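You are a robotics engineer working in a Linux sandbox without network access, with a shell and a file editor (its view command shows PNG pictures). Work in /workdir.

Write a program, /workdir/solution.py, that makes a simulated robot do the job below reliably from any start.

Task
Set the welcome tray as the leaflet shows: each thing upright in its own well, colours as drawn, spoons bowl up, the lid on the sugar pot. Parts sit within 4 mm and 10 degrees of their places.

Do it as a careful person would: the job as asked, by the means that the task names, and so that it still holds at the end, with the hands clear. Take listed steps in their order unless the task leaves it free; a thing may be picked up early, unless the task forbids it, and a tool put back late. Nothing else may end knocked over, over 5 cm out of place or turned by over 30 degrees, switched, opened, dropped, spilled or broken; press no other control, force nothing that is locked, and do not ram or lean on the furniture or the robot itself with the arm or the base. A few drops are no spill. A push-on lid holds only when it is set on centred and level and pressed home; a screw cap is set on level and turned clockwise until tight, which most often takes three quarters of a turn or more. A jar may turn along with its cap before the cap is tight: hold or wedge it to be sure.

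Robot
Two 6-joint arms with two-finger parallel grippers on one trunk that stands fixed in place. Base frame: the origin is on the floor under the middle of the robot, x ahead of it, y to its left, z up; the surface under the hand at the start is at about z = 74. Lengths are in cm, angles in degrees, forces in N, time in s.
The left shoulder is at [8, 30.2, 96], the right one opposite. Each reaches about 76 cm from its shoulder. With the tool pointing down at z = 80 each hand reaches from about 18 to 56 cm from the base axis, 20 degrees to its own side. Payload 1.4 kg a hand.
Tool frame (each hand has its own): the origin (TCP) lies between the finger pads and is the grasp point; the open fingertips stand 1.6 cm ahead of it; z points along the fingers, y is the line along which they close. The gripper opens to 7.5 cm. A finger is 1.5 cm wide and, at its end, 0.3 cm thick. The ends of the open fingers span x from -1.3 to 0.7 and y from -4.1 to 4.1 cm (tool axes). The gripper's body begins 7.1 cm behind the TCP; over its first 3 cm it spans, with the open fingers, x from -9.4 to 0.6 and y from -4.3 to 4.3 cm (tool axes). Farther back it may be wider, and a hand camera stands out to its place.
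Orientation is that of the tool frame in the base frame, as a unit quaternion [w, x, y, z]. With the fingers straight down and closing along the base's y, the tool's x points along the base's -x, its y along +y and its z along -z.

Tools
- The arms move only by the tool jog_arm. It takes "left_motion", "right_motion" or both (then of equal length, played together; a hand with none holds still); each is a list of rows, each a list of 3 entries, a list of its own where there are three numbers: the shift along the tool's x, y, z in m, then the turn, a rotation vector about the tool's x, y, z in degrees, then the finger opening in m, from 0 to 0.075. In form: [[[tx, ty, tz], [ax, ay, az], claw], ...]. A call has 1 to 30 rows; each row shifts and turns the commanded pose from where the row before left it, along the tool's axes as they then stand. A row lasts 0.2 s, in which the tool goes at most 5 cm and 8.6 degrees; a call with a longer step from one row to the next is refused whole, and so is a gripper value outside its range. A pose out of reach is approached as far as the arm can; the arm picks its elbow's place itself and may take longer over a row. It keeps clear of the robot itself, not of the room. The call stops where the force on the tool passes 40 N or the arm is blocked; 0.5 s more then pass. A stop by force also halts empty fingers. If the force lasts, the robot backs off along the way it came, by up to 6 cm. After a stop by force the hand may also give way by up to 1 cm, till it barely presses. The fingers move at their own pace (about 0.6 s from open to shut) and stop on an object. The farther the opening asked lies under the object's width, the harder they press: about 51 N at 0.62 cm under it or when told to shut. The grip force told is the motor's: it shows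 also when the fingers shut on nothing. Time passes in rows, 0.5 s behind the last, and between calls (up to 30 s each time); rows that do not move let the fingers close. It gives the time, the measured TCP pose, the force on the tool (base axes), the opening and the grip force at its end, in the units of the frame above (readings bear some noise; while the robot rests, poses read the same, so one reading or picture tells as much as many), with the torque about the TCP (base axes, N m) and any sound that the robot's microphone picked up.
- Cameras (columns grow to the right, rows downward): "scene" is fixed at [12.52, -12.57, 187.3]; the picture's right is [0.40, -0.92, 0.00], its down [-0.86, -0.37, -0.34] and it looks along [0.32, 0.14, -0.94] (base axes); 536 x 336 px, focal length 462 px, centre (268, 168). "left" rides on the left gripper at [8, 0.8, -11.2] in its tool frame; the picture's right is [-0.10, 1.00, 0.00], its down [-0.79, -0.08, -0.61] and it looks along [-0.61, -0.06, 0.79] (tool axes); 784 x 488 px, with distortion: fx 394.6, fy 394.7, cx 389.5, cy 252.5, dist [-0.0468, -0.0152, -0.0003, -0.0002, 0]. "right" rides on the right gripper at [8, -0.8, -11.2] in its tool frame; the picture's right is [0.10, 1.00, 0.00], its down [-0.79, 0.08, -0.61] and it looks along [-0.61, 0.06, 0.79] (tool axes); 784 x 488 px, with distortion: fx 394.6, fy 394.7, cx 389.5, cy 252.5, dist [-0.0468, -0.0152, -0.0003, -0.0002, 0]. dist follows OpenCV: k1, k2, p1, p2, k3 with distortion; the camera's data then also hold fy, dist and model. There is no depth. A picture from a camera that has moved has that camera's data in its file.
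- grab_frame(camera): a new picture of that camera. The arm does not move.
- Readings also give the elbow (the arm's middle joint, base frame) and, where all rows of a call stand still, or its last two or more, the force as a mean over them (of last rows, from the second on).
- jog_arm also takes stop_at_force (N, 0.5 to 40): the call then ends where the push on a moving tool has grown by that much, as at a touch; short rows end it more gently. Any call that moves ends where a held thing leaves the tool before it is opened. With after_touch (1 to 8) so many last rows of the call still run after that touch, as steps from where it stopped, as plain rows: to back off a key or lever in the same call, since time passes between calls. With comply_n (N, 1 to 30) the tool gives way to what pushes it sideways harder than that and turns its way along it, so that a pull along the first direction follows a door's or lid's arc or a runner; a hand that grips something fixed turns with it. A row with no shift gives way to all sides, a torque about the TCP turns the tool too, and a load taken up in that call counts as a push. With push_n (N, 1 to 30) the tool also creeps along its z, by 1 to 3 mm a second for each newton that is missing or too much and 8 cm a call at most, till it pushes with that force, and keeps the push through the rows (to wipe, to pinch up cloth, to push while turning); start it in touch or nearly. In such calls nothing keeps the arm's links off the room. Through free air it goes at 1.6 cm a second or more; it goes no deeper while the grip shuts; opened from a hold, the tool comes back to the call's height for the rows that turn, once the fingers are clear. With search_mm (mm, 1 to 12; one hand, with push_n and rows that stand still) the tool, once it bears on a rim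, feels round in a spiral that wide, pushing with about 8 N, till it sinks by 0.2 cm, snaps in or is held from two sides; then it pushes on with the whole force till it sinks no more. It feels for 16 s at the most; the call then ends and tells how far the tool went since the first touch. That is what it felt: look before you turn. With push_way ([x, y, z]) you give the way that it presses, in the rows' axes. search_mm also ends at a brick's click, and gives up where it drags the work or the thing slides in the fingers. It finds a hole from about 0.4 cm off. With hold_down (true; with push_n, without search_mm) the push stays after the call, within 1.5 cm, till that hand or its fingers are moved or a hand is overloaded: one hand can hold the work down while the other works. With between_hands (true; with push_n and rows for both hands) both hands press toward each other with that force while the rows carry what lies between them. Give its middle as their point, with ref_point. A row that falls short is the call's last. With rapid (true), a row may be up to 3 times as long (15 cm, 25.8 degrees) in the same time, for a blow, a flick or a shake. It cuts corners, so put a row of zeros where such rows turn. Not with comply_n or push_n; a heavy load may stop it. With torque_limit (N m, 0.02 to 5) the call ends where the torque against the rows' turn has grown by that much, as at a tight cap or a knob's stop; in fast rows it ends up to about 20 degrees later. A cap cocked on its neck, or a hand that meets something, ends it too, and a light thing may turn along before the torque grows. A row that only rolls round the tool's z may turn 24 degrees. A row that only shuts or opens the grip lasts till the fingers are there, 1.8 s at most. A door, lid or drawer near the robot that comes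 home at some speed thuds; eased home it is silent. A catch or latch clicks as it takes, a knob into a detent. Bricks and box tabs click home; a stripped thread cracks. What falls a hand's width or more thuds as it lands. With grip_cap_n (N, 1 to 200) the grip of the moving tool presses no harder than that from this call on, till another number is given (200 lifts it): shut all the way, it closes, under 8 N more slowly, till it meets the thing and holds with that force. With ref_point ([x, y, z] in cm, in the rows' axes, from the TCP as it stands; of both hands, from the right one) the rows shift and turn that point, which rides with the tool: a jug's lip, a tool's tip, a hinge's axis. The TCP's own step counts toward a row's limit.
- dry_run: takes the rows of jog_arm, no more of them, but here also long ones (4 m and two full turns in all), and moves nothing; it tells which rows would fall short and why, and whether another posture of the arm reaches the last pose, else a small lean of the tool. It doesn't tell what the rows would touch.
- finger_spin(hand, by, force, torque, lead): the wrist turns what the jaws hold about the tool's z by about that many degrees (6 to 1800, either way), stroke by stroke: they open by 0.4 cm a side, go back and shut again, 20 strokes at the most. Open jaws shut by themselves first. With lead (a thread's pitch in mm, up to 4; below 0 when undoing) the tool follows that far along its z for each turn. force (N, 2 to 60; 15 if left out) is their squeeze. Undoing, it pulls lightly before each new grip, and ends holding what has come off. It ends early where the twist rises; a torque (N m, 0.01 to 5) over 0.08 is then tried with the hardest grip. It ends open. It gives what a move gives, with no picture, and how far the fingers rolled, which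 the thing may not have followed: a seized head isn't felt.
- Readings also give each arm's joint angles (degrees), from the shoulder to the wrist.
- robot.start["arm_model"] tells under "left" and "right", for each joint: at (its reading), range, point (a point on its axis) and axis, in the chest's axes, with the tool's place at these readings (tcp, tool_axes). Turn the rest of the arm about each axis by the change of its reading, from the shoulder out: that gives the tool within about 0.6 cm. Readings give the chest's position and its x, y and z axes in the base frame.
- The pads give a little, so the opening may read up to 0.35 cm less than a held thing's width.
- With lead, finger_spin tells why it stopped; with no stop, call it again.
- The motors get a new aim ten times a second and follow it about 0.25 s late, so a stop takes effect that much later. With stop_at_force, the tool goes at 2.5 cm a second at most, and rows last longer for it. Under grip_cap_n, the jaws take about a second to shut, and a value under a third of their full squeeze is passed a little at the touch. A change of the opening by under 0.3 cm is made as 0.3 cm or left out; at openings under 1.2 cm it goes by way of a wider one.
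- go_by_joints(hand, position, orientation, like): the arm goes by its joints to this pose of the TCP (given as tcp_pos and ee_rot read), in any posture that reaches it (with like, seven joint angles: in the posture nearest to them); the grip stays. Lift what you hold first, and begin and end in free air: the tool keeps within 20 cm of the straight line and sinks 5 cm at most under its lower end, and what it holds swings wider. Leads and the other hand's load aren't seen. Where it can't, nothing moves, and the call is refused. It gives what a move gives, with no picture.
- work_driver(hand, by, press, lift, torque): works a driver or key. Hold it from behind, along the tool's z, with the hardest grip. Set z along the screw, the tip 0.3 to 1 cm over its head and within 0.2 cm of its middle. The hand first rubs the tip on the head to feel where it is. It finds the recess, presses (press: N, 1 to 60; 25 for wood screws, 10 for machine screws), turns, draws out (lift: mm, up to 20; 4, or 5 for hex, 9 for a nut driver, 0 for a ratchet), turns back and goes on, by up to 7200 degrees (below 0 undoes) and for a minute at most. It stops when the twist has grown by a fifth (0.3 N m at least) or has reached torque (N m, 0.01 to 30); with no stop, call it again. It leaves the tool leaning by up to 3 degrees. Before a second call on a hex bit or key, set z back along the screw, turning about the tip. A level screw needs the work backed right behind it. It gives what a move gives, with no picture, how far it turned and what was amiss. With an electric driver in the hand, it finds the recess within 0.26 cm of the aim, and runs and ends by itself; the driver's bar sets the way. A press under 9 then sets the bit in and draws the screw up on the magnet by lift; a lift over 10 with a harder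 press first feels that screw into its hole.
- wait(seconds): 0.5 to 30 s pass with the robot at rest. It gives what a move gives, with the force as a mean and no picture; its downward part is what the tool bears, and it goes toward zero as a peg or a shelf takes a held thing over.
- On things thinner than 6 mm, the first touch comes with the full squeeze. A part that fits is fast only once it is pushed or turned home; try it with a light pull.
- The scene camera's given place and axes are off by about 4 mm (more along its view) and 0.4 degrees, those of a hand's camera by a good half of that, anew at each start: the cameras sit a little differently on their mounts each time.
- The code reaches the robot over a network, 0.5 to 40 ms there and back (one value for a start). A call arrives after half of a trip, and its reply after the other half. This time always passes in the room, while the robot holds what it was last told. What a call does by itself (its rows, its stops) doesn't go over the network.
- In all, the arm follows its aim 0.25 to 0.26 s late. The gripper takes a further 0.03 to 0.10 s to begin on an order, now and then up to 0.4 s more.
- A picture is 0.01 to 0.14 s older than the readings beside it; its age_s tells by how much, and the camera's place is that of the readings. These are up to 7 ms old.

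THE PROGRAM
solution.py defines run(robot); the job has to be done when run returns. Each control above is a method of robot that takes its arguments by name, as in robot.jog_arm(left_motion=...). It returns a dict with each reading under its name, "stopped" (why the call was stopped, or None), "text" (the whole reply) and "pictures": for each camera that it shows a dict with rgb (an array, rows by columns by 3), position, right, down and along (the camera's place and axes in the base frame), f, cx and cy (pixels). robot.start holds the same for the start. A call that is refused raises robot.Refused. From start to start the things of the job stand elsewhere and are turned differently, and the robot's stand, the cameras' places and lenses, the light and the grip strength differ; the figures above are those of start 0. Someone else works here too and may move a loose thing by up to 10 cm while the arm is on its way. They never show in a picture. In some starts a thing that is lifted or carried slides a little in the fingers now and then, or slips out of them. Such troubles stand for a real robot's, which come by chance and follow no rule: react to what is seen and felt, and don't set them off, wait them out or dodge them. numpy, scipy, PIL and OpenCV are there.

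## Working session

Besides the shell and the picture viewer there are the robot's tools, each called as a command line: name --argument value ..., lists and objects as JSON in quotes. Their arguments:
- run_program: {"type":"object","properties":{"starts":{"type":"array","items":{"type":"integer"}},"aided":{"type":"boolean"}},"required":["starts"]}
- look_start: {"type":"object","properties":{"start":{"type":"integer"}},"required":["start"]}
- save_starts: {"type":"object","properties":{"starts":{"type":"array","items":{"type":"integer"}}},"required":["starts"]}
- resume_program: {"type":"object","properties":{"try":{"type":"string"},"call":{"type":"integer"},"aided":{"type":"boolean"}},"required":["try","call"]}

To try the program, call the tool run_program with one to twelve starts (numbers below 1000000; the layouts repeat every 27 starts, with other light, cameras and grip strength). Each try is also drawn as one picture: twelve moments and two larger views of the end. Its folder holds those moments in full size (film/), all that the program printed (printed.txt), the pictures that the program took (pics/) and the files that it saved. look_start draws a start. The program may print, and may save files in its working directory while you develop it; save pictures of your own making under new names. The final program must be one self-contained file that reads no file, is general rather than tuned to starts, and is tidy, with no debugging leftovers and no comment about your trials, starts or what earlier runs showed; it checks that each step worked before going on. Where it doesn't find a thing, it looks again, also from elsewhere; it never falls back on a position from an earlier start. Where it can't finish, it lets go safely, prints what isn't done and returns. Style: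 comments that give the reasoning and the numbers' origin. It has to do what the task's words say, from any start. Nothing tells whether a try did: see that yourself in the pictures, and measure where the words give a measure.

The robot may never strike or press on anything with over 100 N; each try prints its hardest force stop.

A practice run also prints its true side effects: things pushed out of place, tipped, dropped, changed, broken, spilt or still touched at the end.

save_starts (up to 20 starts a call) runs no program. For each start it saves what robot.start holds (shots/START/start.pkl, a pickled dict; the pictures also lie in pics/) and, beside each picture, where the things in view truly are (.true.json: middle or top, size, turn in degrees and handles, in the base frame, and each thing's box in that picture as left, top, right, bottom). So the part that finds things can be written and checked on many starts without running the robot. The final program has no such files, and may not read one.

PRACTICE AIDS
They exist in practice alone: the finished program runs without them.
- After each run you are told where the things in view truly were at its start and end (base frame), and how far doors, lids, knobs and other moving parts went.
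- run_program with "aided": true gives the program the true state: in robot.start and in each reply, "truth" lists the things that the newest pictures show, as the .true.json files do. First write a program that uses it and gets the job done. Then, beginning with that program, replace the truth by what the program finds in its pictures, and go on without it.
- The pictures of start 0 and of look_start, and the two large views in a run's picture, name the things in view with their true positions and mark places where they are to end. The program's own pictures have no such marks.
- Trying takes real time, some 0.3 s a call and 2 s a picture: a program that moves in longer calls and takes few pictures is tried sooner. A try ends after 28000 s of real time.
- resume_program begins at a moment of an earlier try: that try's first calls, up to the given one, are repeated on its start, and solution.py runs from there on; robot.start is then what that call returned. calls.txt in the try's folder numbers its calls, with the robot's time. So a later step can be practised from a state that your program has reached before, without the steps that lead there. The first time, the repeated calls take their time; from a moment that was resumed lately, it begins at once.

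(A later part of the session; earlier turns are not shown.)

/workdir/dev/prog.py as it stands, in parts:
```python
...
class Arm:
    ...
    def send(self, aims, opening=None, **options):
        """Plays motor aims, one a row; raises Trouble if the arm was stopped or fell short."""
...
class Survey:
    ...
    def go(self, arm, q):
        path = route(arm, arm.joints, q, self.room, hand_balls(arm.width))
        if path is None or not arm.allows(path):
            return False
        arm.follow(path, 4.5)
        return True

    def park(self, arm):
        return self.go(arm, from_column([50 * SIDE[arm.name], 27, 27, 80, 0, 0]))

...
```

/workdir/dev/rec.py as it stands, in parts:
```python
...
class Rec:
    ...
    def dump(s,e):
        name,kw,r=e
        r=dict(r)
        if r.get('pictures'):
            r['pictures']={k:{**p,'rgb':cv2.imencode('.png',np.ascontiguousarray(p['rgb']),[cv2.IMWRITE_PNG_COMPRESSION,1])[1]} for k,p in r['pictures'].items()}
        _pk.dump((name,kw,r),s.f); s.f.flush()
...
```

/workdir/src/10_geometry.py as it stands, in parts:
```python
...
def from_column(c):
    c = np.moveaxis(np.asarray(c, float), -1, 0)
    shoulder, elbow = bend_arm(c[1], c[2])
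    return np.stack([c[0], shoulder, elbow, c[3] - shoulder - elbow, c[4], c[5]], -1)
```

```bash
cd /workdir; cat src/40_things.py
```

```text
# ------------------------------------------------------------------------ finding and measuring

FIXED = [(solid, np.eye(4), -0.1) for solid in FURNITURE]


def ground_height(points):
    return np.select([inside(points, TRAY), inside(points, RACK), inside(points, MAT)], [TRAY_Z, RACK_Z, MAT_Z], TABLE_Z)


def lowered(kind, poses):
    """The poses moved up or down until the thing just touches the ground."""
    points = apply(poses, kind.bumpers)
    return shift(z=(ground_height(points) - points[..., 2]).max(-1)) @ poses


def support(kind, poses, views, count):
    """The evidence for each pose, summed over its silhouettes, and their area; both in square cm."""
    points = apply(poses, kind.points[:count]).astype(np.float32)
    areas = kind.areas[:count] * (SKIN / count)
    total = area = 0
    for view in views:
        sight = view.eye - apply(poses[0], kind.middle)
        own = unit(sight) @ poses[:, :3, :3]
        weight = np.maximum(own @ areas.T, 0) * kind.bare[(own @ SIGHTS.T).argmax(1), :count] * min(30 / np.linalg.norm(sight), 1)
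        codes = lookup(view.codes, view.project(points))
        total = total + (EVIDENCE[kind.colours[:count], codes] * weight).sum(1)
        area = area + ((codes != BLANK) * weight).sum(1)
    return total, area


def best_views(views, centre, size, most):
    """The views that show most of a ball, from near by and from different sides."""
    ball = centre + size * grid(*[(-0.6, 0, 0.6)] * 3)
    sights = np.array([view.eye - centre for view in views])
    merit = np.array([np.mean(lookup(view.codes, view.project(ball)) != BLANK) for view in views])
    merit = merit * (merit > 0.3) / np.maximum(np.linalg.norm(sights, axis=1), 20) ** 2
    chosen = []
    while len(chosen) < most and merit.max() > 0:
        k = merit.argmax()
        chosen.append(views[k])
        merit *= np.clip(angle_between(sights, sights[k]) / 30 + 0.2, 0, 1)
        merit[k] = 0
    return chosen


def search_pose(kind, spot, views, rng):
    """The pose near a spot that the colours support best: a random search for each way of lying."""
    def placed(xy, spin):
        return lowered(kind, shift(xy[:, 0], xy[:, 1]) @ spin @ shift(*-kind.middle))

    results = []
    for rest in kind.rests:
        turns = kind.symmetry > 0 or abs(rest[2, 2]) < 0.9
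        count = 500 if turns else 80
        xy = spot[:2] + rng.normal(0, 0.4 * kind.size, (count, 2))
        spin = turn(Z, rng.uniform(0, 360, count)) @ rest
        order = np.argsort(-support(kind, placed(xy, spin), views, 80)[0])[:12]
        xy, spin = xy[order], spin[order]
        for scale in (1, 0.6, 0.35, 0.2):
            parent = np.arange(120) % len(xy)
            moves = scale * (np.arange(120) >= len(xy))
            xy = xy[parent] + rng.normal(0, 0.6, (120, 2)) * moves[:, None]
            flips = 180 * (rng.random(120) < 0.25 * (moves > 0))
            spin = turn(Z, turns * (rng.normal(0, 25, 120) * moves + flips)) @ spin[parent]
            poses = placed(xy, spin)
            scores = support(kind, poses, views, int(110 / scale))[0]
            order = np.argsort(-scores)[:int(2 + 6 * scale)]
            xy, spin = xy[order], spin[order]
        results.append(poses[order[0]])
        # Astride an edge of the mat or the tray a thing leans, by up to some 25 degrees.
        around = np.c_[xy[0] + 0.8 * kind.size * grid((-1, 1), (-1, 1)), np.zeros(4)]
        if np.ptp(ground_height(around)) > 0 and rest is kind.rests[0]:
            for scale in (1, 0.7, 0.45, 0.3, 0.2):
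                parent = np.arange(200) % len(xy)
                moves = scale * (np.arange(200) >= len(xy))[:, None]
                xy = xy[parent] + rng.normal(0, 0.5, (200, 2)) * moves
                wobble = np.tile(np.eye(4), (200, 1, 1))
                wobble[:, :3, :3] = Rotation.from_rotvec(rng.normal(0, 14, (200, 3)) * moves, degrees=True).as_matrix()
                spin = wobble @ spin[parent]
                poses = placed(xy, spin)
                order = np.argsort(-support(kind, poses, views, int(110 / scale))[0])[:5]
                xy, spin = xy[order], spin[order]
            results.append(poses[order[0]])
    return np.array(results)


def outline(kind, pose, view, blockers):
    """Visible points on the silhouettes of a thing's solids: place, direction along, outward, colour."""
    parts = []
    for solid in kind.outlined:
        corners = apply(pose, solid.corners)
        local = (corners - view.eye) @ view.pose[:3, :3]
        flat = (local[:, :2] / np.maximum(local[:, 2:], 0.1)).astype(np.float32)
        ring = corners[cv2.convexHull(flat * 400, returnPoints=False)[:, 0]]
        sides = np.roll(ring, -1, 0) - ring
        lengths = np.linalg.norm(np.cross(sides, unit(ring - view.eye)), axis=1) + 1e-9
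        ends = np.cumsum(lengths)
        pitch = local[:, 2].mean() / 110          # some 3.5 pixels
        marks = np.arange(pitch / 2, ends[-1], pitch)
        k = np.searchsorted(ends, marks)
        points = ring[k] + sides[k] * (1 - (ends[k] - marks) / lengths[k])[:, None]
        outward = unit(np.cross(sides[k], points - view.eye))
        outward *= np.sign(((points - corners.mean(0)) * outward).sum(1))[:, None]
        seen = view.sees(points, [(s, pose, 0.02) for s in kind.solids if s is not solid] + blockers)
        parts.append([a[seen] for a in (points, unit(sides[k]), outward, np.full(len(k), COLOURS.index(solid.colour)))])
    return [np.concatenate(column) for column in zip(*parts)]


def outline_edges(kind, pose, view, blockers, span):
    """Seeks a thing's outline in a view: the misses in pixels, their derivative and their weights."""
    points, along, outward, colours = outline(kind, pose, view, blockers)
    if len(points) < 8:
        return np.zeros(0), np.zeros((0, 6)), np.zeros(0)

    def strength(change, spots, across):
        """An edge counts for more where the thing's colour lies inside it and not outside."""
        inner, outer = (view.evidence(colours[:, None], spots + k * across[:, None]) for k in (-2, 2.5))
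        return np.linalg.norm(change, axis=-1) * np.clip(0.5 + 0.3 * inner - 0.25 * outer, 0.15, 1)

    found, across, weight = view.edges(points, along, outward, span, strength)
    return *view.linearise(points, apply(pose, kind.middle), found, across), weight


def fit_outline(kind, guess, doubt, views, blockers, reach=0.5):
    """Fits a pose to the edges within `reach` cm of its outline in the views.

    `doubt` is the covariance of the guess, about the thing's middle.  Gives the pose, its
    covariance and the share of the visible outline that lies on an edge.
    """
    centred = start = guess @ shift(*kind.middle)
    firm = inv(doubt)
    blockers = [b for b in blockers if b[2] < 0 or np.linalg.norm(b[1][:2, 3] - guess[:2, 3]) < 22]
    scale = [view.lens.focal[0] / np.linalg.norm(view.eye - start[:3, 3]) for view in views]
    for width in narrowing(np.clip(reach * max(scale), 3, 22)) + [2.5]:
        information, pull, hits = firm.copy(), firm @ between(centred, start), [np.zeros(0)]
        for view, pixels_per_cm in zip(views, scale):
            span = max(width * pixels_per_cm / max(scale), 2.5)
            miss, slope, weight = outline_edges(kind, centred @ shift(*-kind.middle), view, blockers, span)
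            w = robust(miss, weight, span)
            information += slope.T * w @ slope
            pull -= slope.T * w @ miss
            hits.append((abs(miss) < 1.3) * np.minimum(weight * 5, 1))
        centred = nudge(centred, np.linalg.solve(information, pull))
    hits = np.concatenate(hits)
    return centred @ shift(*-kind.middle), inv(information), hits.sum() / max(len(hits), 30)


def levelled(kind, pose):
    """The pose set flat on the ground in the nearest way of lying, and by what angle it was turned."""
    options = []
    for rest in kind.rests:
        up = rest[2, :3]                  # the thing's own direction that points up when it lies so
        here = pose[2, :3]
        for k in range(kind.symmetry or 1):
            spin = 360 * k / kind.symmetry if kind.symmetry else np.degrees(np.arctan2(here[1], here[0]) - np.arctan2(up[1], up[0]))
            options.append(pose[:3, :3] @ turn(Z, spin)[:3, :3] @ up)
    up = max(options, key=lambda u: u[2])
    angle = angle_between(up, Z)
    centred = nudge(pose @ shift(*kind.middle), np.r_[0, 0, 0, unit(np.cross(up, Z)) * angle])
    return lowered(kind, centred @ shift(*-kind.middle)), angle


RESTING = spread((1, 1, 0.03), (0.2, 0.2, 15))


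def astride(kind, pose):
    """Whether the thing stands so near a step in the ground that it may lean."""
    points = apply(pose, kind.bumpers)
    return np.ptp([ground_height(points + d) for d in grid((-0.4, 0.4), (-0.4, 0.4), [0])]) > 0


def measure(kind, guess, views, blockers, reach=0.5):
    """The pose of a thing at rest, and the share of its outline that fits."""
    pose, _, share = fit_outline(kind, guess, spread(0.6, 10), views, blockers, reach)
    flat, angle = levelled(kind, pose)
    leans = astride(kind, pose)
    if angle < (8 if leans else 25):
        flat, _, flat_share = fit_outline(kind, flat, RESTING, views, blockers, 0.3)
        if angle < 3 or flat_share > share - (0.04 if leans else 0.15):
            return flat, flat_share
    return pose, share


def best_heading(kind, pose, views):
    """The pose turned about its own axis to where the colours put its handle."""
    poses = pose @ turn(Z, np.arange(0, 360, 4))
    scores = support(kind, poses, views, SKIN)[0]
    return poses[sum(np.roll(scores, k) for k in (-1, 0, 0, 1)).argmax()]


def identify(name, spot, views, blockers, rng):
    """The likeliest pose of a named thing near a spot, as a Thing with its merits; None if it isn't there."""
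    kind = KINDS[name]
    poses = search_pose(kind, spot, views, rng)
    total, area = support(kind, poses, views, SKIN)
    best = None
    for k in np.nonzero((total > 0.8 * total.max()) & (total > 0.15 * (area + 5)))[0]:
        pose, share = measure(kind, poses[k], views, blockers)
        if kind.symmetry == 1:
            pose, share = measure(kind, best_heading(kind, pose, views), views, blockers, 0.3)
        thing = Thing(name, pose)
        (fitting,), (shown,) = support(kind, pose[None], views, SKIN)
        thing.colour, thing.share = fitting / (shown + 5), share
        # Things stand far more often than they lie, and lie far more often than they stand on their heads.
        thing.merit = fitting / len(views) * (0.5 + share) * np.interp(pose[2, 2], (-1, 0, 0.8), (0.75, 0.92, 1))
        if inside(thing.centre, TABLE) and thing.colour > 0.12 and share > 0.25 and (not best or thing.merit > best.merit):
            best = thing
    return best


class Thing:
    def __init__(self, name, pose):
        self.name, self.kind, self.pose = name, KINDS[name], pose

    @property
    def centre(self):
        return apply(self.pose, self.kind.middle)

    def blockers(self, grow=0.1):
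        return [(solid, self.pose, grow) for solid in self.kind.solids]


def find_things(missing, views, known, rng):
    """Looks in the views for the named things, apart from the known ones; gives those it finds."""
    missing, found = list(missing), []
    xs, ys = (np.arange(low, high, 0.6) for low, high in TABLE)
    voxels = grid(xs, ys, (0.7, 1.9, 3.1, 4.3))
    voxels[:, 2] += ground_height(voxels)
    pixels = [view.project(voxels).astype(np.float32) for view in views]
    for _ in range(3):
        others = [b for thing in known + found for b in thing.blockers(0.15)]
        rest = [view.without(others) for view in views]
        codes = np.array([lookup(view.codes, p) for view, p in zip(rest, pixels)])
        sightings = (codes != BLANK).sum(0)
        spots = []
        for name in set(missing):
            colours = np.unique(KINDS[name].colours[:8])
            # A point inside a thing shows one of its colours in every picture.
            heat = (EVIDENCE[colours].max(0)[codes].sum(0) / (sightings + 1)).reshape(len(xs), len(ys), -1)
            heat = cv2.GaussianBlur(np.maximum(heat, 0).sum(-1).astype(np.float32), None, 1.3)
            peaks = np.argwhere((heat == cv2.dilate(heat, np.ones((7, 7)))) & (heat > 0.12))
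            peaks = sorted(peaks, key=lambda p: -heat[tuple(p)])[:missing.count(name) + 3]
            spots += [(name, np.array([xs[i], ys[j], MAT_Z + 2])) for i, j in peaks]
        offers = []
        for name, spot in spots:
            shown = best_views(rest, spot, 3, 6)
            offers.append(identify(name, spot, shown, others + FIXED, rng) if len(shown) >= 2 else None)
        # Of the offers for one place the one that explains most wins; of the places, the clearest.
        winners = []
        for thing in sorted(filter(None, offers), key=lambda t: -t.merit):
            if not any(overlap(thing, other) for other in known + found + winners):
                winners.append(thing)
        before = len(found)
        for thing in sorted(winners, key=lambda t: -t.colour * t.share):
            if thing.name in missing:
                found.append(thing)
                missing.remove(thing.name)
        if not missing or len(found) == before:
            break
    for thing in found:
        others = [b for other in known + found if other is not thing for b in other.blockers()]
        shown = best_views([view.without(others) for view in views], thing.centre, thing.kind.size, 6)
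        if shown:
            thing.pose, thing.share = measure(thing.kind, thing.pose, shown, others + FIXED)
    return found


def overlap(a, b):
    """Whether two things reach into each other by more than the pictures' errors explain."""
    if np.linalg.norm(a.centre - b.centre) > a.kind.size + b.kind.size:
        return False
    for first, second in ((a, b), (b, a)):
        points = apply(inv(second.pose) @ first.pose, np.vstack([first.kind.bumpers, first.kind.middle]))
        if (second.kind.hull.depth(points) > 0.5).any():
            return True
    return False
```

```bash
cd /workdir; cat src/50_arm.py src/60_survey_tmp.py; cat dev/rec.py dev/r_survey.py dev/build.py dev/vz.py
```

```text
# ------------------------------------------------------------------------------------- an arm

class Calibration:
    """Kalman filter for how an arm's true pose differs from what its motors read."""

    # Standard deviations beforehand, sized to the errors of some millimetres and 2 to 6 degrees.
    OFFSET, SAG, PLAY, FOOT, MOUNT, DRIFT = (slice(*s) for s in ((0, 6), (6, 12), (12, 18), (18, 24), (24, 30), (30, 36)))
    SIGMA = np.r_[1.2, 0.8, 0.8, 2.0, 2.0, 2.5,         # zero of each joint
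                  0.01, 0.1, 0.1, 0.25, 0.25, 0.1,      # sag, in degrees per N m of the arm's weight
                  [0.07] * 6,                           # backlash
                  0.8, 0.8, 0.4, 0.5, 0.6, 0.6,         # the arm's foot against the tray
                  [0.25] * 3, [0.25] * 3,               # the camera on the hand
                  [0.04] * 3, [0.07] * 3]               # the rest, which changes with the posture

    def __init__(self, foot):
        self.nominal_foot = foot
        self.state = np.zeros(len(self.SIGMA))
        self.doubt = np.diag(self.SIGMA ** 2)
        self.sightings = 0

    @property
    def foot(self):
        return nudge(self.nominal_foot, self.state[self.FOOT] + 0)

    @property
    def mount_error(self):
        return nudge(np.eye(4), self.state[self.MOUNT])

    @staticmethod
    def axes(frames):
        return np.stack([f[..., :3, k] for f, k in zip(frames, (2, 1, 1, 1, 2, 0))], -2)

    def weight_torques(self, frames):
        """Of the links' rough masses (kg) on each joint, in N m."""
        joints = np.stack([f[..., :3, 3] for f in frames[:6]], -2)
        hand = frames[5][..., :3, 3] + 6 * frames[5][..., :3, 0]
        loads = (((joints[..., 1, :] + joints[..., 2, :]) / 2, 1.5, 2), ((joints[..., 2, :] + joints[..., 3, :]) / 2, 1.0, 3),
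                 (joints[..., 4, :], 0.5, 4), (hand, 1.0, 6))
        moment = sum(np.cross(at[..., None, :] - joints, -0.0981 * mass * Z) * (np.arange(6) < borne_by)[:, None]
                     for at, mass, borne_by in loads)
        return (moment * self.axes(frames)).sum(-1)

    def joint_error(self, q, play=0.0):
        s = self.state
        return s[self.OFFSET] + s[self.SAG] * self.weight_torques(forward(q)) + s[self.PLAY] * play

    def predict(self, q, play, mount):
        """The camera's pose at the joint readings q, and its derivative by the state."""
        frames = [self.foot @ f for f in forward(q + self.joint_error(q, play))]
        tool = frames[6]
        camera = nudge(tool @ self.mount_error @ mount, self.state[self.DRIFT])
        eye = camera[:3, 3]
        joints = np.array([np.r_[np.cross(axis, eye - f[:3, 3]) * np.radians(1), axis]
                           for f, axis in zip(frames, self.axes(frames))]).T
        return camera, np.hstack([joints, joints * self.weight_torques(frames), joints * play, lever(eye - self.foot[:3, 3]),
                                  lever(eye - tool[:3, 3]) @ np.kron(np.eye(2), tool[:3, :3]), np.eye(6)])

    def moved(self, by):
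        """What was learnt about the drift fades over some 30 degrees of joint travel."""
        keep = np.ones(len(self.state))
        keep[self.DRIFT] = np.exp(-np.linalg.norm(by) / 30)
        self.state *= keep
        self.doubt = self.doubt * np.outer(keep, keep) + np.diag(self.SIGMA ** 2 * (1 - keep ** 2))

    def learn(self, slope, step, information):
        """Takes in a fit that moved the camera by `step` from the prediction."""
        # No picture is trusted beyond 0.2 mm and 0.04 degrees; the first ones less, as the
        # derivatives are still taken some degrees away from the truth.
        floor = spread(0.02, 0.04) * (100 if self.sightings < 2 else 1)
        before = slope @ self.doubt @ slope.T
        pull = (information + inv(before)) @ step
        gain = self.doubt @ slope.T @ inv(np.eye(6) + information @ (before + floor))
        self.state = self.state + gain @ pull
        self.doubt = self.doubt - gain @ information @ slope @ self.doubt
        self.doubt = (self.doubt + self.doubt.T) / 2
        self.sightings += 1


class Arm:
    """One arm.  `joints`, `tool` and all targets are true values; only `read` and `aim` are the motors'."""

    def __init__(self, robot, name, base):
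        self.robot, self.name = robot, name
        self.foot_in_base = shift(6, 30 * SIDE[name], 96)
        self.calibration = Calibration(base @ self.foot_in_base)
        self.play = np.zeros(6)
        self.reply = robot.start
        self.read = self.aim = self.to_joints(self.reading())
        self.width = self.opening = min(robot.start[name + "_width"], FULLY_OPEN)
        picture = robot.start["pictures"][name]
        self.lens = Lens(picture)
        self.given_mount = inv(self.reading()) @ camera_pose(picture)
        self.mount = self.given_mount       # the camera's true pose on the fingers' frame

    def reading(self):
        w, x, y, z = self.reply[self.name + "_ee_rot"]
        m = shift(*self.reply[self.name + "_tcp_pos"])
        m[:3, :3] = Rotation.from_quat([x, y, z, w]).as_matrix()
        return m

    def to_joints(self, tool_in_base):
        return inverse(inv(self.foot_in_base) @ tool_in_base)

    def note(self, read):
        """Takes a new joint reading.  Backlash changes sides within 0.3 degrees of travel."""
        self.play = np.clip(self.play + (read - self.read) / 0.3, -1, 1)
        self.calibration.moved(read - self.read)
        self.read = read

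    @property
    def flange(self):
        """From the end of the kinematic chain to the fingers' frame."""
        return self.calibration.mount_error @ self.given_mount @ inv(self.mount)

    @property
    def tool(self):
        return self.calibration.predict(self.read, self.play, self.given_mount)[0] @ inv(self.mount)

    @property
    def joints(self):
        return self.read + self.calibration.joint_error(self.read, self.play)

    def pose_at(self, q):
        return self.calibration.foot @ forward(q)[6] @ self.flange

    def solve(self, tools):
        return inverse(inv(self.calibration.foot) @ tools @ inv(self.flange))

    def slack(self, q):
        """Degrees to the nearest joint stop; -inf beyond reach."""
        read = q - self.calibration.state[Calibration.OFFSET]
        return np.nan_to_num(np.minimum(read - JOINT_LOW, JOINT_HIGH - read).min(-1), nan=-np.inf)

    def for_motors(self, q):
        return q - self.calibration.joint_error(q, self.play)

    def rows(self, aims, opening):
        tools = forward(np.vstack([self.aim, aims]))[6]
        steps = inv(tools[:-1]) @ tools[1:]
        spins = Rotation.from_matrix(steps[:, :3, :3]).as_rotvec(degrees=True)
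        return [[(s[:3, 3] / 100).tolist(), r.tolist(), opening / 100] for s, r in zip(steps, spins)]

    def send(self, aims, opening=None, **options):
        """Plays motor aims, one a row; raises Trouble if the arm was stopped or fell short."""
        if opening is not None:
            self.opening = float(np.clip(opening, 0, FULLY_OPEN))
        for k in range(0, len(aims), 30):
            part = aims[k:k + 30]
            self.reply = self.robot.jog_arm(**{self.name + "_motion": self.rows(part, self.opening)}, **options)
            self.width = self.reply[self.name + "_width"]
            self.note(self.to_joints(self.reading()))
            self.aim = part[-1]
            if self.reply["stopped"] or "out of reach" in self.reply["text"]:
                self.aim = self.read
                raise Trouble(f"the {self.name} arm was stopped: {self.reply['stopped'] or 'out of reach'}")

    def paced(self, path, pace):
        """Motor aims along a dense path of joint angles, `pace` cm (or 8 degrees) a row at most."""
        aims = np.vstack([self.aim, self.for_motors(path)])
        tools = forward(aims)[6]
        steps = inv(tools[:-1]) @ tools[1:]
        spin = np.degrees(Rotation.from_matrix(steps[:, :3, :3]).magnitude())
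        time = np.r_[0, np.cumsum(np.maximum(np.linalg.norm(steps[:, :3, 3], axis=1) / pace, spin / 7.5) + 1e-6)]
        ticks = np.linspace(0, time[-1], int(np.ceil(time[-1])) + 1)[1:]
        return np.stack([np.interp(ticks, time, column) for column in aims.T], 1)

    def follow(self, path, pace=3.5, opening=None):
        self.send(self.paced(path, pace), opening)

    def allows(self, path):
        """Whether the controller, which keeps the arm off the robot itself, would follow this path."""
        aims = self.paced(path, 2.5)
        aims = aims[np.unique(np.linspace(0, len(aims) - 1, 30).round().astype(int))]
        reply = self.robot.dry_run(**{self.name + "_motion": self.rows(aims, self.opening)})
        return "fall short" not in reply["text"]

    def look(self, blockers):
        """Takes a picture, finds the camera's true pose from it and improves the calibration."""
        picture = self.robot.grab_frame(camera=self.name)["pictures"][self.name]
        self.note(self.to_joints(camera_pose(picture) @ inv(self.given_mount)))
        cal = self.calibration
        guess, slope = cal.predict(self.read, self.play, self.given_mount)
        view = View(picture, guess, self.mount, self.width)
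        doubt = slope @ cal.doubt @ slope.T
        unsure = np.sqrt(np.trace(doubt[3:, 3:]))
        information, count, share = align(view, guess, doubt, blockers, tries=60 if unsure > 2 else 8 if unsure > 0.6 else 1)
        # While the arm is uncalibrated, only a wide view of the wells rules out a false fit.
        if share > 0.5 and count > (120 if unsure > 2 else 20):
            cal.learn(slope, between(guess, view.pose), information)
        view.pose, slope = cal.predict(self.read, self.play, self.given_mount)
        view.doubt = slope @ cal.doubt @ slope.T
        view.fit = (count, share, unsure, between(guess, view.pose))
        return view


def route(arm, start, end, room, balls, margin=1.5):
    """A dense path of joint angles between two postures that keeps clear of the room, or None."""
    a, b = to_column(start), to_column(end)
    t = np.linspace(0, 1, 41)[:, None]
    ends = room.clearance(arm.pose_at(np.array([start, end])), balls)
    for rise, pull_in, lead in ((0, 0, 0), (3, 0, 0.12), (6, 0, 0.2), (10, 4, 0.25), (14, 8, 0.3), (18, 14, 0.3)):
        across = np.clip((t - lead) / (1 - 2 * lead), 0, 1)
        hump = np.clip(np.minimum(t, 1 - t) / (lead + 0.1), 0, 1)
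        c = a + (b - a) * across
        c[:, 2:3] += hump * (max(a[2], b[2]) + rise - c[:, 2:3]) * (rise > 0)
        c[:, 1:2] -= pull_in * np.sin(np.pi * across)
        c[:, 1] = np.minimum(c[:, 1], np.sqrt(np.maximum((REACH - 0.35) ** 2 - c[:, 2] ** 2, 0)))
        path = from_column(c)
        offset = arm.calibration.state[Calibration.OFFSET]
        path[:, 3] = np.clip(path[:, 3], JOINT_LOW[3] + offset[3] + 1, JOINT_HIGH[3] + offset[3] - 1)
        path[0], path[-1] = start, end
        if arm.slack(path[1:-1]).min() < 0:
            continue
        wanted = np.minimum(margin, np.minimum(ends[0] - 0.05 + 10 * t[:, 0], ends[1] - 0.05 + 10 * (1 - t[:, 0])))
        if (room.clearance(arm.pose_at(path), balls) >= wanted).all():
            return path
    return None


class Survey:
    def __init__(self, robot):
        self.base = find_tray(robot.start["pictures"]["scene"])
        self.arms = {name: Arm(robot, name, self.base) for name in SIDE}
        self.blockers = [(s, np.eye(4), -0.1) for s in FURNITURE] + [(block(*PLATFORM[:2], (80, PLATFORM[2])), self.base, 0.5)]
        self.room = Obstacles([prism(*PLATFORM[:2], PLATFORM[2] + 4, self.base), prism(*TABLE, 87)])
        self.rng = np.random.default_rng(0)
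        self.views = []

    def go(self, arm, q):
        path = route(arm, arm.joints, q, self.room, hand_balls(arm.width))
        if path is None or not arm.allows(path):
            return False
        arm.follow(path, 4.5)
        return True

    def park(self, arm):
        return self.go(arm, from_column([50 * SIDE[arm.name], 27, 27, 80, 0, 0]))

    def cover(self, arm, points, need, most):
        s = SIDE[arm.name]
        low, high = np.array([-35, 14, 14, 55, -40, -112]), np.array([85, 51, 36, 120, 40, 112])
        c = self.rng.uniform(low, high, (6000, 6))
        c[:, 0] *= -s
        q = from_column(c)
        q = q[arm.slack(q) > 3]
        q = q[self.room.clearance(arm.pose_at(q), hand_balls(FULLY_OPEN)[::3]) > 1.1][:1200]
        cameras = arm.pose_at(q) @ arm.mount
        rays = points - cameras[:, None, :3, 3]
        free = arm.lens.free_mask(arm.mount, FULLY_OPEN, margin=22)
        quality = lookup(free, arm.lens.project(rays @ cameras[:, :3, :3])).astype(float)
        quality *= np.minimum(36 / np.linalg.norm(rays, axis=-1), 1) ** 2 * np.clip((62 - angle_between(rays, -Z)) / 22, 0, 1)
        over = apply(inv(self.base), points + rays / -rays[..., 2:] * -(PLATFORM[2] - points[:, 2:]))
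        quality *= over[..., 0] > PLATFORM[0][1] + 1
        for _ in range(most):
            gain = np.minimum(quality, need).sum(1)
            if gain.max() < 0.012 * len(points):
                break
            travel = abs(q - arm.joints).max(1)
            for k in np.argsort(-gain / (1 + travel / 400))[:10]:
                if self.go(arm, q[k]):
                    break
                quality[k] = 0
            self.views.append((arm.name, arm.look(self.blockers)))
            need = need - np.minimum(quality[k], need)
            quality *= np.clip(np.linalg.norm(cameras[:, :3, 3] - cameras[k, :3, 3], axis=1) / 12, 0, 1)[:, None]
        return need
import pickle as _pk, time as _tm
class Rec:
    """dev: logs every call"""
    def __init__(s, robot):
        s.r=robot; s.start=robot.start; s.Refused=robot.Refused; s.f=open('log.pkl','wb'); s.n=0
        s.dump(('start',{},robot.start)); s.truth=robot.start.get('truth')
    def dump(s,e):
        name,kw,r=e
        r=dict(r)
        if r.get('pictures'):
            r['pictures']={k:{**p,'rgb':cv2.imencode('.png',np.ascontiguousarray(p['rgb']),[cv2.IMWRITE_PNG_COMPRESSION,1])[1]} for k,p in r['pictures'].items()}
        _pk.dump((name,kw,r),s.f); s.f.flush()
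    def note(s,name,**kw): s.dump(('note',dict(kind=name,**kw),{}))
    def __getattr__(s,name):
        f=getattr(s.r,name)
        def g(**kw):
            r=f(**kw); s.n+=1; s.dump((name,kw,r))
            if r.get('truth'): s.truth=r['truth']
            return r
        return g
def run(robot):
    robot=Rec(robot)
    import time
    t=time.process_time()
    S=Survey(robot)
    pts=grid(np.arange(-25.,12,3),np.arange(-52.,57,3),[77.])
    pts=pts[~inside(pts,TRAY,-1)]
    L,R=S.arms['left'],S.arms['right']
    np.set_printoptions(precision=2,suppress=True,linewidth=200)
    log=open('log.txt','w')
    def rep(k0):
        for n,v in S.views[k0:]:
            print(n,v.fit[0],round(v.fit[1],2),round(v.fit[2],2),v.fit[3],file=log)
    need=np.full(len(pts),2.0)
    S.park(L)
    for arm in (R,L):
        k=len(S.views)
        s=SIDE[arm.name]
        # first sightings over the tray
        for c in ([-28*s,36,24,88,0,-28*s],[-40*s,40,22,80,0,30*s]):
            ok=S.go(arm,from_column(c))
            S.views.append((arm.name,arm.look(S.blockers)))
            print('go',ok,file=log)
        mine=(pts[:,1]*s>-8)
        need[mine]=S.cover(arm,pts[mine],need[mine],9)
        S.park(arm)
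        rep(k)
        print(arm.calibration.state,file=log)
    print('need',need.mean(),(need>1).mean(),len(S.views),'cpu',time.process_time()-t)
    robot.note('views',views=[(n,v.pose,v.fit) for n,v in S.views],need=need,pts=pts)
import sys,glob
parts=sorted(glob.glob('/workdir/src/*.py'))
s=''.join(open(p).read() for p in parts)
open('/workdir/dev/prog.py','w').write(s)
for t in sys.argv[1:]: s+='\n\n'+open(f'/workdir/dev/{t}.py').read()
open('/workdir/solution.py','w').write(s)
import cv2,numpy as np,pickle
def mont(ims,cols,path='/tmp/a.png',scale=1,labels=None):
    ims=[np.ascontiguousarray(i) for i in ims]
    H=max(i.shape[0] for i in ims);W=max(i.shape[1] for i in ims)
    out=[]
    for k,i in enumerate(ims):
        c=np.zeros((H,W,3),np.uint8);c[:i.shape[0],:i.shape[1]]=i if i.ndim==3 else i[...,None]
        c=cv2.resize(c,None,fx=scale,fy=scale,interpolation=cv2.INTER_AREA if scale<1 else cv2.INTER_CUBIC)
        cv2.putText(c,str(labels[k] if labels else k),(3,14),0,0.5,(255,0,255),1);out.append(c)
    while len(out)%cols: out.append(out[0]*0)
    cv2.imwrite(path,np.vstack([np.hstack(out[i:i+cols]) for i in range(0,len(out),cols)])[:,:,::-1])
def pics(run):
    st,log=pickle.load(open(f'/workdir/runs/{run}/log.pkl','rb'))
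    return [(l[1],l[2],l[3]['pictures'][l[1]],l[3].get('truth')) for l in log if l[0]=='pic']
def load(run):
    f=open(f'/workdir/runs/{run}/log.pkl','rb');out=[]
    while True:
        try: e=pickle.load(f)
        except Exception: break
        for p in (e[2].get('pictures') or {}).values(): p['rgb']=cv2.imdecode(p['rgb'],1)
        out.append(e)
    return out
```

View /workdir/start0/pics/000_scene.png

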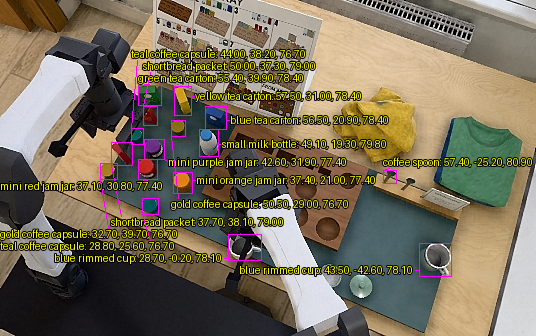

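View /workdir/start0/pics/000_right.png

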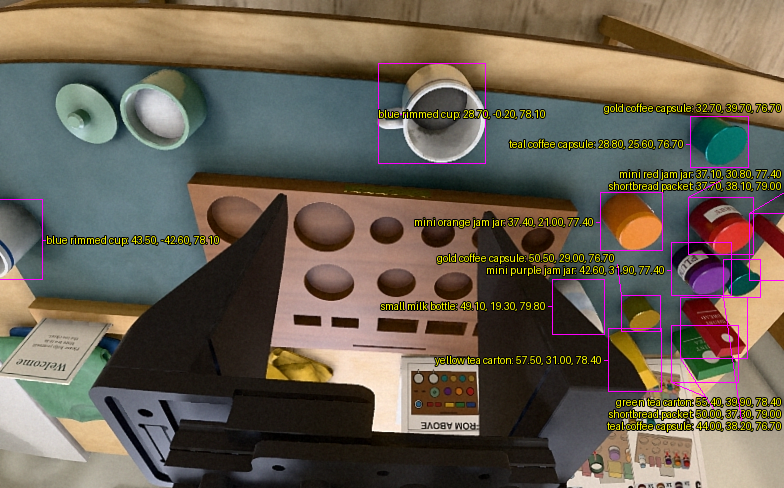

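```bash
cd /workdir; cat dev/d1.py dev/e2.py dev/tr.py dev/mk.py dev/crops.py dev/f2.py; ls runs data; ls shots | head -40
```

```text
from tr import *
import time
np.set_printoptions(precision=2,suppress=True,linewidth=200)
ALL=['blue tea','green tea','yellow tea','shortbread','shortbread','milk','red jam','orange jam','purple jam','pot','lid','gold capsule','gold capsule','teal capsule','teal capsule','cup','cup']
def prep(D):
    m={}
    for v in D['V']: v.free=v.lens.free_mask(v.mount,7.5,8); m[v.name]=v.classify(m.get(v.name))
    return D['V']
def draw(v,things,col=(255,0,255)):
    im=v.rgb.copy()
    for t in things:
        for u in v.project(outline(t.kind,t.pose,v,[])[0]): cv2.circle(im,tuple(int(round(x)) for x in u),0,col,-1)
    return im
def compare(F,D):
    out=[];used=set()
    for t in D['T']:
        n=NAME[t['name']]
        if n in('spoon','card'): continue
        c=[f for f in F if f.name==n]
        if not c: out.append(f'MISSING {n}');continue
        f=min(c,key=lambda f:np.linalg.norm(f.centre-t['p']));e=f.centre-t['p']+(1.05*f.pose[:3,0] if n=='cup' else 0);tilt=angle_between(f.pose[:3,2],Z);used.add(id(f))
        yaw=0
        if f.kind.symmetry and t['tilt']<30:
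            per=360/f.kind.symmetry;yaw=(np.degrees(np.arctan2(f.pose[1,0],f.pose[0,0]))-t['yaw']-(0 if n=='cup' else 90)+per/2)%per-per/2
        E.append((n,*e,tilt-t['tilt'],yaw,f.colour,f.share))
        if np.linalg.norm(e-[-.28,.25,0])>.45 or abs(tilt-t['tilt'])>5 or abs(yaw)>8 or f.colour<.3 or f.share<.5: out.append(f"{n} e{e} tilt {tilt:.0f}/{t['tilt']} yaw {yaw:.0f} m{f.colour:.2f} s{f.share:.2f}")
    out+=[f"[{f.name} {f.centre.round(1)} t{angle_between(f.pose[:3,2],Z):.0f} m{f.colour:.2f} s{f.share:.2f}]" for f in F if id(f) not in used]
    return out
E=[]
if __name__=='__main__':
    for s in [int(a) for a in sys.argv[1:]] or S:
        D=data(s);t=time.time();V=prep(D);t1=time.time()
        F=find_things(ALL,V,[],np.random.default_rng(0))
        print(s,len(F),f'{t1-t:.0f}+{time.time()-t1:.0f}s',' | '.join(compare(F,D)),flush=True)
        pickle.dump([(f.name,f.pose,f.colour,f.share) for f in F],open(f'/workdir/data/f{s}.pkl','wb'))
    e=np.array([x[1:] for x in E]);print(np.median(e,0),np.median(abs(e-np.median(e,0)),0)*1.5)
from d1 import *
def show(D,th,views,r=None,n=220):
    out=[]
    for v in views:
        u=v.project(th.centre);R=(r or th.kind.size*1.15)*v.lens.focal[0]/((th.centre-v.eye)@v.pose[:3,2]);k=n/2/R
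        im=cv2.warpAffine(v.rgb,np.array([[k,0,n/2-k*u[0]],[0,k,n/2-k*u[1]]]),(n,n),flags=cv2.INTER_CUBIC)
        for p in (v.project(outline(th.kind,th.pose,v,[])[0])-u)*k+n/2: cv2.circle(im,tuple(int(round(x)) for x in p),1,(255,0,255),-1)
        out.append(im)
    return out
if __name__=='__main__':
    ims=[]
    for s,name,j in((0,'cup',0),(13,'cup',1),(6,'cup',0),(3,'cup',0)):
        D=data(s);V=prep(D);t=[t for t in D['T'] if NAME[t['name']]==name][j]
        th=Thing(name,shift(-.3,.28)@upright_pose(t)@shift(-1.05));vs=best_views([v.without([]) for v in V],th.centre,3,6)
        th.pose=measure(th.kind,th.pose,vs,FIXED)[0]
        print(support(th.kind,th.pose@turn(Z,np.arange(0,360,15)),vs,SKIN)[0].round(0))
        ims+=(show(D,th,vs)+[np.zeros((220,220,3),np.uint8)]*6)[:6]
    vz.mont(ims,6)
from crops import *
NAME={'blue tea carton':'blue tea','green tea carton':'green tea','yellow tea carton':'yellow tea','shortbread packet':'shortbread','small milk bottle':'milk','mini red jam jar':'red jam','mini orange jam jar':'orange jam','mini purple jam jar':'purple jam','gold coffee capsule':'gold capsule','teal coffee capsule':'teal capsule','blue rimmed cup':'cup','coffee spoon':'spoon','green sugar pot':'pot','sugar pot lid':'lid','welcome card':'card'}
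def upright_pose(t):
    k=NAME[t['name']];K=KINDS[k]
    return shift(*t['p'])@turn(Z,t['yaw']+(0 if k=='cup' else 90))@shift(0,0,-K.height/2)
from sv import *
import glob,os,json
def origin_of(things):
    sp=[t for t in things if t['name']=='coffee spoon']
    s=max(sp,key=lambda t:t['centre'][1])
    return np.array([round((s['centre'][0]-2.4)/5)*5+2.4-9.55,round((s['centre'][1]+.2)/5)*5-.2+23.0,0])
def merge(lists):
    out=[]
    for l in lists:
        for t in l or []:
            if not any(o['name']==t['name'] and np.linalg.norm(np.subtract(o['centre'],t['centre']))<1 for o in out): out.append(t)
    return out
if __name__=='__main__':
  for r in sys.argv[1:]:
    r=os.path.basename(r); st,V=views(r); s=int(r.split('start')[1])
    T=merge([st['truth']]+[v.truth for v in V]); o=origin_of(T)
    for t in T: t['p']=np.array(t['centre'])-o
    pickle.dump(dict(V=V,T=T,o=o,start=st),open(f'/workdir/data/{s}.pkl','wb'))
    print(s,len(T),o[:2],'rejected',[(k,v.fit[0],round(v.fit[1],2)) for k,v in enumerate(V) if v.fit[1]<=.5 or v.fit[0]<=20],'maxstep',np.round(max(np.linalg.norm(v.fit[3][:3]) for k,v in enumerate(V) if k%11>1),2))
from sv import *
S=[0,1,3,4,6,7,9,12,13,15,16,17,19]
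def data(s): return pickle.load(open(f'/workdir/data/{s}.pkl','rb'))
def crop(v,p,r,n=200):
    d=unit(p-v.eye);a=unit(np.cross(d,Z));b=np.cross(d,a);t=np.linspace(-r,r,n)
    P=p+t[None,:,None]*a+t[:,None,None]*b
    return sample(v.rgb,v.project(P)),v.sees(P[::20,::20].reshape(-1,3)).mean()
if __name__=='__main__':
    C={}
    for s in S:
        D=data(s)
        extra={0:[('pot',(-18.5,-18,77.2)),('lid',(-17,-26,76.5))],4:[('lid',(.7,-28.8,76.5))],9:[('lid',(-3.3,-25.8,76.5)),('pot',(-16.5,-13,77.2))],19:[('lid',(-19,-24,76.5))]}.get(s,[])
        for t in D['T']+[dict(name=n,p=np.array(p),size=[5.2],tilt=0) for n,p in extra]:
            for v in D['V']:
                im,f=crop(v,t['p'],max(t['size'])*.68)
                el=angle_between(v.eye-t['p'],Z)
                if f>.97: C.setdefault(t['name'].replace('green tea','blue tea').replace('yellow tea','blue tea').replace('purple','red').replace('orange','red').replace('teal','gold')+(' L' if t['tilt']>60 else ''),[]).append((np.linalg.norm(v.eye-t['p'])*(1 if t['tilt']>60 else 1.6 if el<38 else 1),im))
    ims=[]
    for k in sorted(C):
        print(k,end='; ');ims+=[im for _,im in sorted(C[k],key=lambda e:e[0])[:3]]
    vz.mont(ims,9,scale=.85)
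from d1 import *
from scipy.optimize import least_squares
C=[]
for s in S:
    D=data(s)
    for h in(0,11):
        V=D['V'][h:h+11];v=V[0];w=View({**D['start']['pictures'][v.name],'rgb':np.mean([w.rgb for w in V],0).astype(np.float32)},v.mount);w.m0=v.mount;w.w=D['start'][v.name+'_width'];w.tag=(s,v.name);C.append(w)
def poly(t):  # x, thick, z
    return np.array([(t[0],0,-3.2),(t[1],0,t[2]),(t[3],0,t[4]),(.6,0,t[5]),(.6,t[6],t[5]),(t[7],t[8],t[9]),(t[7],t[10],-3.6)])
t=np.array([-4.5,-1.8,-.4,-.4,1.6,1.6,.25,.65,.65,-.9,2.0]);t0=t.copy()
N=[14,8,3,2,10,16]
def pts(t,w):
    P=poly(t);p=[];a=[]
    for side in(1,-1):
        Q=np.c_[P[:,0],side*(w/2+P[:,1]),P[:,2]]
        for k,n in enumerate(N):
            f=(np.arange(n)[:,None]+.5)/n;p.append(Q[k]*(1-f)+Q[k+1]*f);a+=[side*unit(Q[k+1]-Q[k])]*n
    return np.vstack(p),np.array(a)
M=np.zeros((len(C),6))
for span in(14,12,10,8,6,4,3,2.5,2.5,2.5):
    obs=[]
    for w,m in zip(C,M):
        w.pose=nudge(w.m0,m);p,a=pts(t,w.w);o=unit(np.cross(a,p-w.eye));o*=np.sign(o[N[0]+N[1]+N[2]]@Z)
        obs.append(w.edges(p,a,o,span,lambda c,*_:-c.sum(-1)/1.73))
    def res(x):
        r=[(x[:11]-t0)/.5,np.repeat(x[11:].reshape(-1,6)[:,:3].mean(0)/.02,50)]
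        for w,m,(f,ac,wt) in zip(C,x[11:].reshape(-1,6),obs):
            w.pose=nudge(w.m0,m);r+=[((w.project(pts(x[:11],w.w)[0])-f)*ac).sum(1)*np.sqrt(wt)/max(span/4,.4),m[:3]/.25,np.repeat(m[3:]/.01,10)]
        return np.concatenate(r)
    o=least_squares(res,np.r_[t,M.ravel()],loss='soft_l1',max_nfev=4);t=o.x[:11];M=o.x[11:].reshape(-1,6)
print(poly(t),M.mean(0),M.std(0),np.median(abs(o.fun))*span/4,sep='\n')
for w,m in list(zip(C,M))[:8]: print(w.tag,m)
ims=[]
for w in C[:2]:
    big=cv2.resize((255*(w.rgb/255)**.6).astype(np.uint8),None,fx=4,fy=4,interpolation=cv2.INTER_CUBIC)
    for u in w.project(pts(t,w.w)[0]): cv2.circle(big,tuple(int(x*4+1.5) for x in u),2,(255,0,0),-1)
    ims.append(np.hstack([big[180*4:330*4,170*4:310*4],big[180*4:330*4,460*4:600*4]]))
vz.mont(ims,2,scale=.6)
data:
0.pkl
1.pkl
12.pkl
13.pkl
15.pkl
16.pkl
17.pkl
19.pkl
3.pkl
4.pkl
6.pkl
7.pkl
9.pkl
col.npz
f0.pkl
f1.pkl
f12.pkl
f13.pkl
f15.pkl
f16.pkl
f17.pkl
f19.pkl
f3.pkl
f4.pkl
f6.pkl
f7.pkl
f9.pkl
p0.pkl
p1.pkl
p12.pkl
p13.pkl
p15.pkl
p16.pkl
p17.pkl
p19.pkl
p3.pkl
p4.pkl
p6.pkl
p7.pkl
p9.pkl

runs:
002_start1
004_start0
005_start11
005_start2
006_start2
007_start2
008_start0
009_start0
010_start0
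011_start1
011_start12
011_start13
011_start15
011_start16
011_start17
011_start19
011_start3
011_start4
011_start6
011_start7
011_start9
0
1
10
11
12
13
14
15
16
17
18
19
2
20
21
22
23
24
25
26
3
4
5
6
7
8
9
```

```bash
cd /workdir/dev; cat > r_servo.py <<'EOF'
def run(robot):
    S=Survey(robot); log=[]
    L,R=S.arms['left'],S.arms['right']
    S.park(L); arm=R
    rng=np.random.default_rng(1)
    for c in ([20,36,22,88,0,-28],[30,46,14,60,10,30],[-10,26,22,90,-10,60]):
        S.go(arm,from_column(c))
        arm.send(np.array([arm.aim]*2))
        base=arm.aim.copy()
        for d in list(np.arange(0.1,1.25,.1))+list(np.arange(1.1,-1.25,-.1))+list(np.arange(-1.1,.5,.1)):
            arm.send(np.array([base+d])); log.append(('stair',arm.aim.copy(),arm.read.copy(),arm.reply['t']))
        for k in range(3):
            robot.wait(seconds=2); arm.send(np.array([arm.aim])); log.append(('wait',arm.aim.copy(),arm.read.copy(),arm.reply['t']))
        for k in range(30):
            n=[1,3][k%2]
            a=base+rng.normal(0,.6,6)
            arm.send(np.linspace(arm.aim,a,n+1)[1:]); log.append((f'rand{n}',arm.aim.copy(),arm.read.copy(),arm.reply['t']))
    _pk.dump(log,open('servo.pkl','wb'))
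EOF
python build.py rec r_servo
```

```text
(no output)
```

run_program --starts '[0,2,5]' --aided true

```text
start 0: the program ran to its end; ended at 249 s after 275 calls; force stops 0; side effects: none; picture: runs/012_start0/film.png
truly, at the start (base frame, cm): blue tea carton middle [56.5, 20.9, 78.4], turned -90.0 degrees; green tea carton middle [55.4, 39.9, 78.4], turned -62.0 degrees; yellow tea carton middle [57.5, 31.0, 78.4], turned 46.0 degrees; shortbread packet middle [50.0, 37.3, 79.0], turned 103.0 degrees; shortbread packet middle [37.7, 38.1, 79.0], turned -109.0 degrees; small milk bottle middle [49.1, 19.3, 79.8], turned 12.0 degrees; mini red jam jar middle [37.1, 30.8, 77.4], turned -89.0 degrees; mini orange jam jar middle [37.4, 21.0, 77.4], turned 172.0 degrees; mini purple jam jar middle [42.6, 31.9, 77.4], turned -2.0 degrees; gold coffee capsule middle [32.7, 39.7, 76.7], turned 13.0 degrees; teal coffee capsule middle [44.0, 38.2, 76.7], turned 156.0 degrees; gold coffee capsule middle [50.5, 29.0, 76.7], turned 73.0 degrees; teal coffee capsule middle [28.8, 25.6, 76.7], turned 153.0 degrees; blue rimmed cup middle [28.7, -0.2, 78.1], turned -80.0 degrees; coffee spoon middle [57.4, -25.2, 80.9], turned -90.0 degrees; blue rimmed cup middle [43.5, -42.6, 78.1], turned -129.0 degrees
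truly, at the end (base frame, cm): blue tea carton middle [56.5, 20.9, 78.4], turned -90.0 degrees; green tea carton middle [55.4, 39.9, 78.4], turned -62.0 degrees; yellow tea carton middle [57.5, 31.0, 78.4], turned 46.0 degrees; shortbread packet middle [50.0, 37.3, 79.0], turned 103.0 degrees; shortbread packet middle [37.7, 38.1, 79.0], turned -109.0 degrees; small milk bottle middle [49.1, 19.3, 79.8], turned 12.0 degrees; mini red jam jar middle [37.1, 30.8, 77.4], turned -89.0 degrees; mini orange jam jar middle [37.4, 21.0, 77.4], turned 172.0 degrees; mini purple jam jar middle [42.6, 31.9, 77.4], turned -2.0 degrees; gold coffee capsule middle [32.7, 39.7, 76.7], turned 13.0 degrees; teal coffee capsule middle [44.0, 38.2, 76.7], turned 156.0 degrees; gold coffee capsule middle [50.5, 29.0, 76.7], turned 73.0 degrees; teal coffee capsule middle [28.8, 25.6, 76.7], turned 153.0 degrees; blue rimmed cup middle [28.7, -0.2, 78.1], turned -80.0 degrees; coffee spoon middle [57.4, -25.2, 80.9], turned -90.0 degrees; blue rimmed cup middle [43.5, -42.6, 78.1], turned -129.0 degrees

start 2: the program ran to its end; ended at 241 s after 275 calls; force stops 0; side effects: none; picture: runs/012_start2/film.png
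truly, at the start (base frame, cm): blue tea carton middle [51.5, 15.9, 78.4], turned -90.0 degrees; green tea carton middle [50.7, 32.1, 78.4], turned 54.0 degrees; yellow tea carton middle [48.6, 23.1, 78.4], turned 133.0 degrees; shortbread packet middle [40.7, 34.9, 79.0], turned -103.0 degrees; shortbread packet middle [35.6, 23.8, 79.0], turned -163.0 degrees; small milk bottle middle [43.5, 17.0, 79.8], turned -90.0 degrees; mini red jam jar middle [27.5, 10.6, 77.4], turned -175.0 degrees; mini orange jam jar middle [24.5, 0.6, 77.4], turned -79.0 degrees; mini purple jam jar middle [30.2, 16.7, 77.4], turned 85.0 degrees; gold coffee capsule middle [26.3, 34.0, 76.7], turned 32.0 degrees; teal coffee capsule middle [37.4, 18.1, 76.7], turned 138.0 degrees; gold coffee capsule middle [24.4, 23.7, 76.7], turned -148.0 degrees; teal coffee capsule middle [26.1, -11.0, 76.7], turned -30.0 degrees; blue rimmed cup middle [26.3, -22.5, 78.1], turned -68.0 degrees; coffee spoon middle [52.4, -30.2, 80.9], turned -90.0 degrees; blue rimmed cup middle [29.4, -38.8, 78.1], turned -151.0 degrees
truly, at the end (base frame, cm): blue tea carton middle [51.5, 15.9, 78.4], turned -90.0 degrees; green tea carton middle [50.7, 32.1, 78.4], turned 54.0 degrees; yellow tea carton middle [48.6, 23.1, 78.4], turned 133.0 degrees; shortbread packet middle [40.7, 34.9, 79.0], turned -103.0 degrees; shortbread packet middle [35.6, 23.8, 79.0], turned -163.0 degrees; small milk bottle middle [43.5, 17.0, 79.8], turned -90.0 degrees; mini red jam jar middle [27.5, 10.6, 77.4], turned -175.0 degrees; mini orange jam jar middle [24.5, 0.6, 77.4], turned -79.0 degrees; mini purple jam jar middle [30.2, 16.7, 77.4], turned 85.0 degrees; gold coffee capsule middle [26.3, 34.0, 76.7], turned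 32.0 degrees; teal coffee capsule middle [37.4, 18.1, 76.7], turned 138.0 degrees; gold coffee capsule middle [24.4, 23.7, 76.7], turned -148.0 degrees; teal coffee capsule middle [26.1, -11.0, 76.7], turned -30.0 degrees; blue rimmed cup middle [26.3, -22.5, 78.1], turned -68.0 degrees; coffee spoon middle [52.4, -30.2, 80.9], turned -90.0 degrees; blue rimmed cup middle [29.4, -38.8, 78.1], turned -151.0 degrees

start 5: the program ran to its end; ended at 245 s after 275 calls; force stops 0; side effects: none; picture: runs/012_start5/film.png
truly, at the start (base frame, cm): blue tea carton middle [54.7, 16.1, 78.4], turned 93.0 degrees; green tea carton middle [47.9, 32.2, 78.4], turned -79.0 degrees; yellow tea carton middle [51.5, 23.7, 78.4], turned -90.0 degrees; shortbread packet middle [43.5, 31.0, 79.0], turned -90.0 degrees; shortbread packet middle [25.4, -0.8, 79.0], turned -66.0 degrees; small milk bottle middle [43.5, 17.0, 79.8], turned -90.0 degrees; mini red jam jar middle [26.2, -7.3, 77.4], turned 138.0 degrees; mini orange jam jar middle [35.0, 16.5, 77.4], turned -90.0 degrees; mini purple jam jar middle [35.7, 35.4, 77.4], turned 99.0 degrees; gold coffee capsule middle [29.4, 35.1, 76.7], turned 103.0 degrees; teal coffee capsule middle [26.4, -13.7, 76.7], turned 8.0 degrees; gold coffee capsule middle [23.1, 33.0, 76.7], turned -134.0 degrees; teal coffee capsule middle [35.1, 24.4, 76.7], turned -51.0 degrees; blue rimmed cup middle [40.8, -31.1, 78.1], turned 15.0 degrees; coffee spoon middle [52.4, -30.2, 80.9], turned -90.0 degrees; blue rimmed cup middle [29.0, -32.3, 78.1], turned 76.0 degrees
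truly, at the end (base frame, cm): blue tea carton middle [54.7, 16.1, 78.4], turned 93.0 degrees; green tea carton middle [47.9, 32.2, 78.4], turned -79.0 degrees; yellow tea carton middle [51.5, 23.7, 78.4], turned -90.0 degrees; shortbread packet middle [43.5, 31.0, 79.0], turned -90.0 degrees; shortbread packet middle [25.4, -0.8, 79.0], turned -66.0 degrees; small milk bottle middle [43.5, 17.0, 79.8], turned -90.0 degrees; mini red jam jar middle [26.2, -7.3, 77.4], turned 138.0 degrees; mini orange jam jar middle [35.0, 16.5, 77.4], turned -90.0 degrees; mini purple jam jar middle [35.7, 35.4, 77.4], turned 99.0 degrees; gold coffee capsule middle [29.4, 35.1, 76.7], turned 103.0 degrees; teal coffee capsule middle [26.4, -13.7, 76.7], turned 8.0 degrees; teal coffee capsule middle [35.1, 24.4, 76.7], turned -51.0 degrees; blue rimmed cup middle [40.8, -31.1, 78.1], turned 15.0 degrees; coffee spoon middle [52.4, -30.2, 80.9], turned -90.0 degrees; blue rimmed cup middle [29.0, -32.3, 78.1], turned 76.0 degrees; coffee spoon middle [52.4, -35.0, 80.9], turned -90.0 degrees
```

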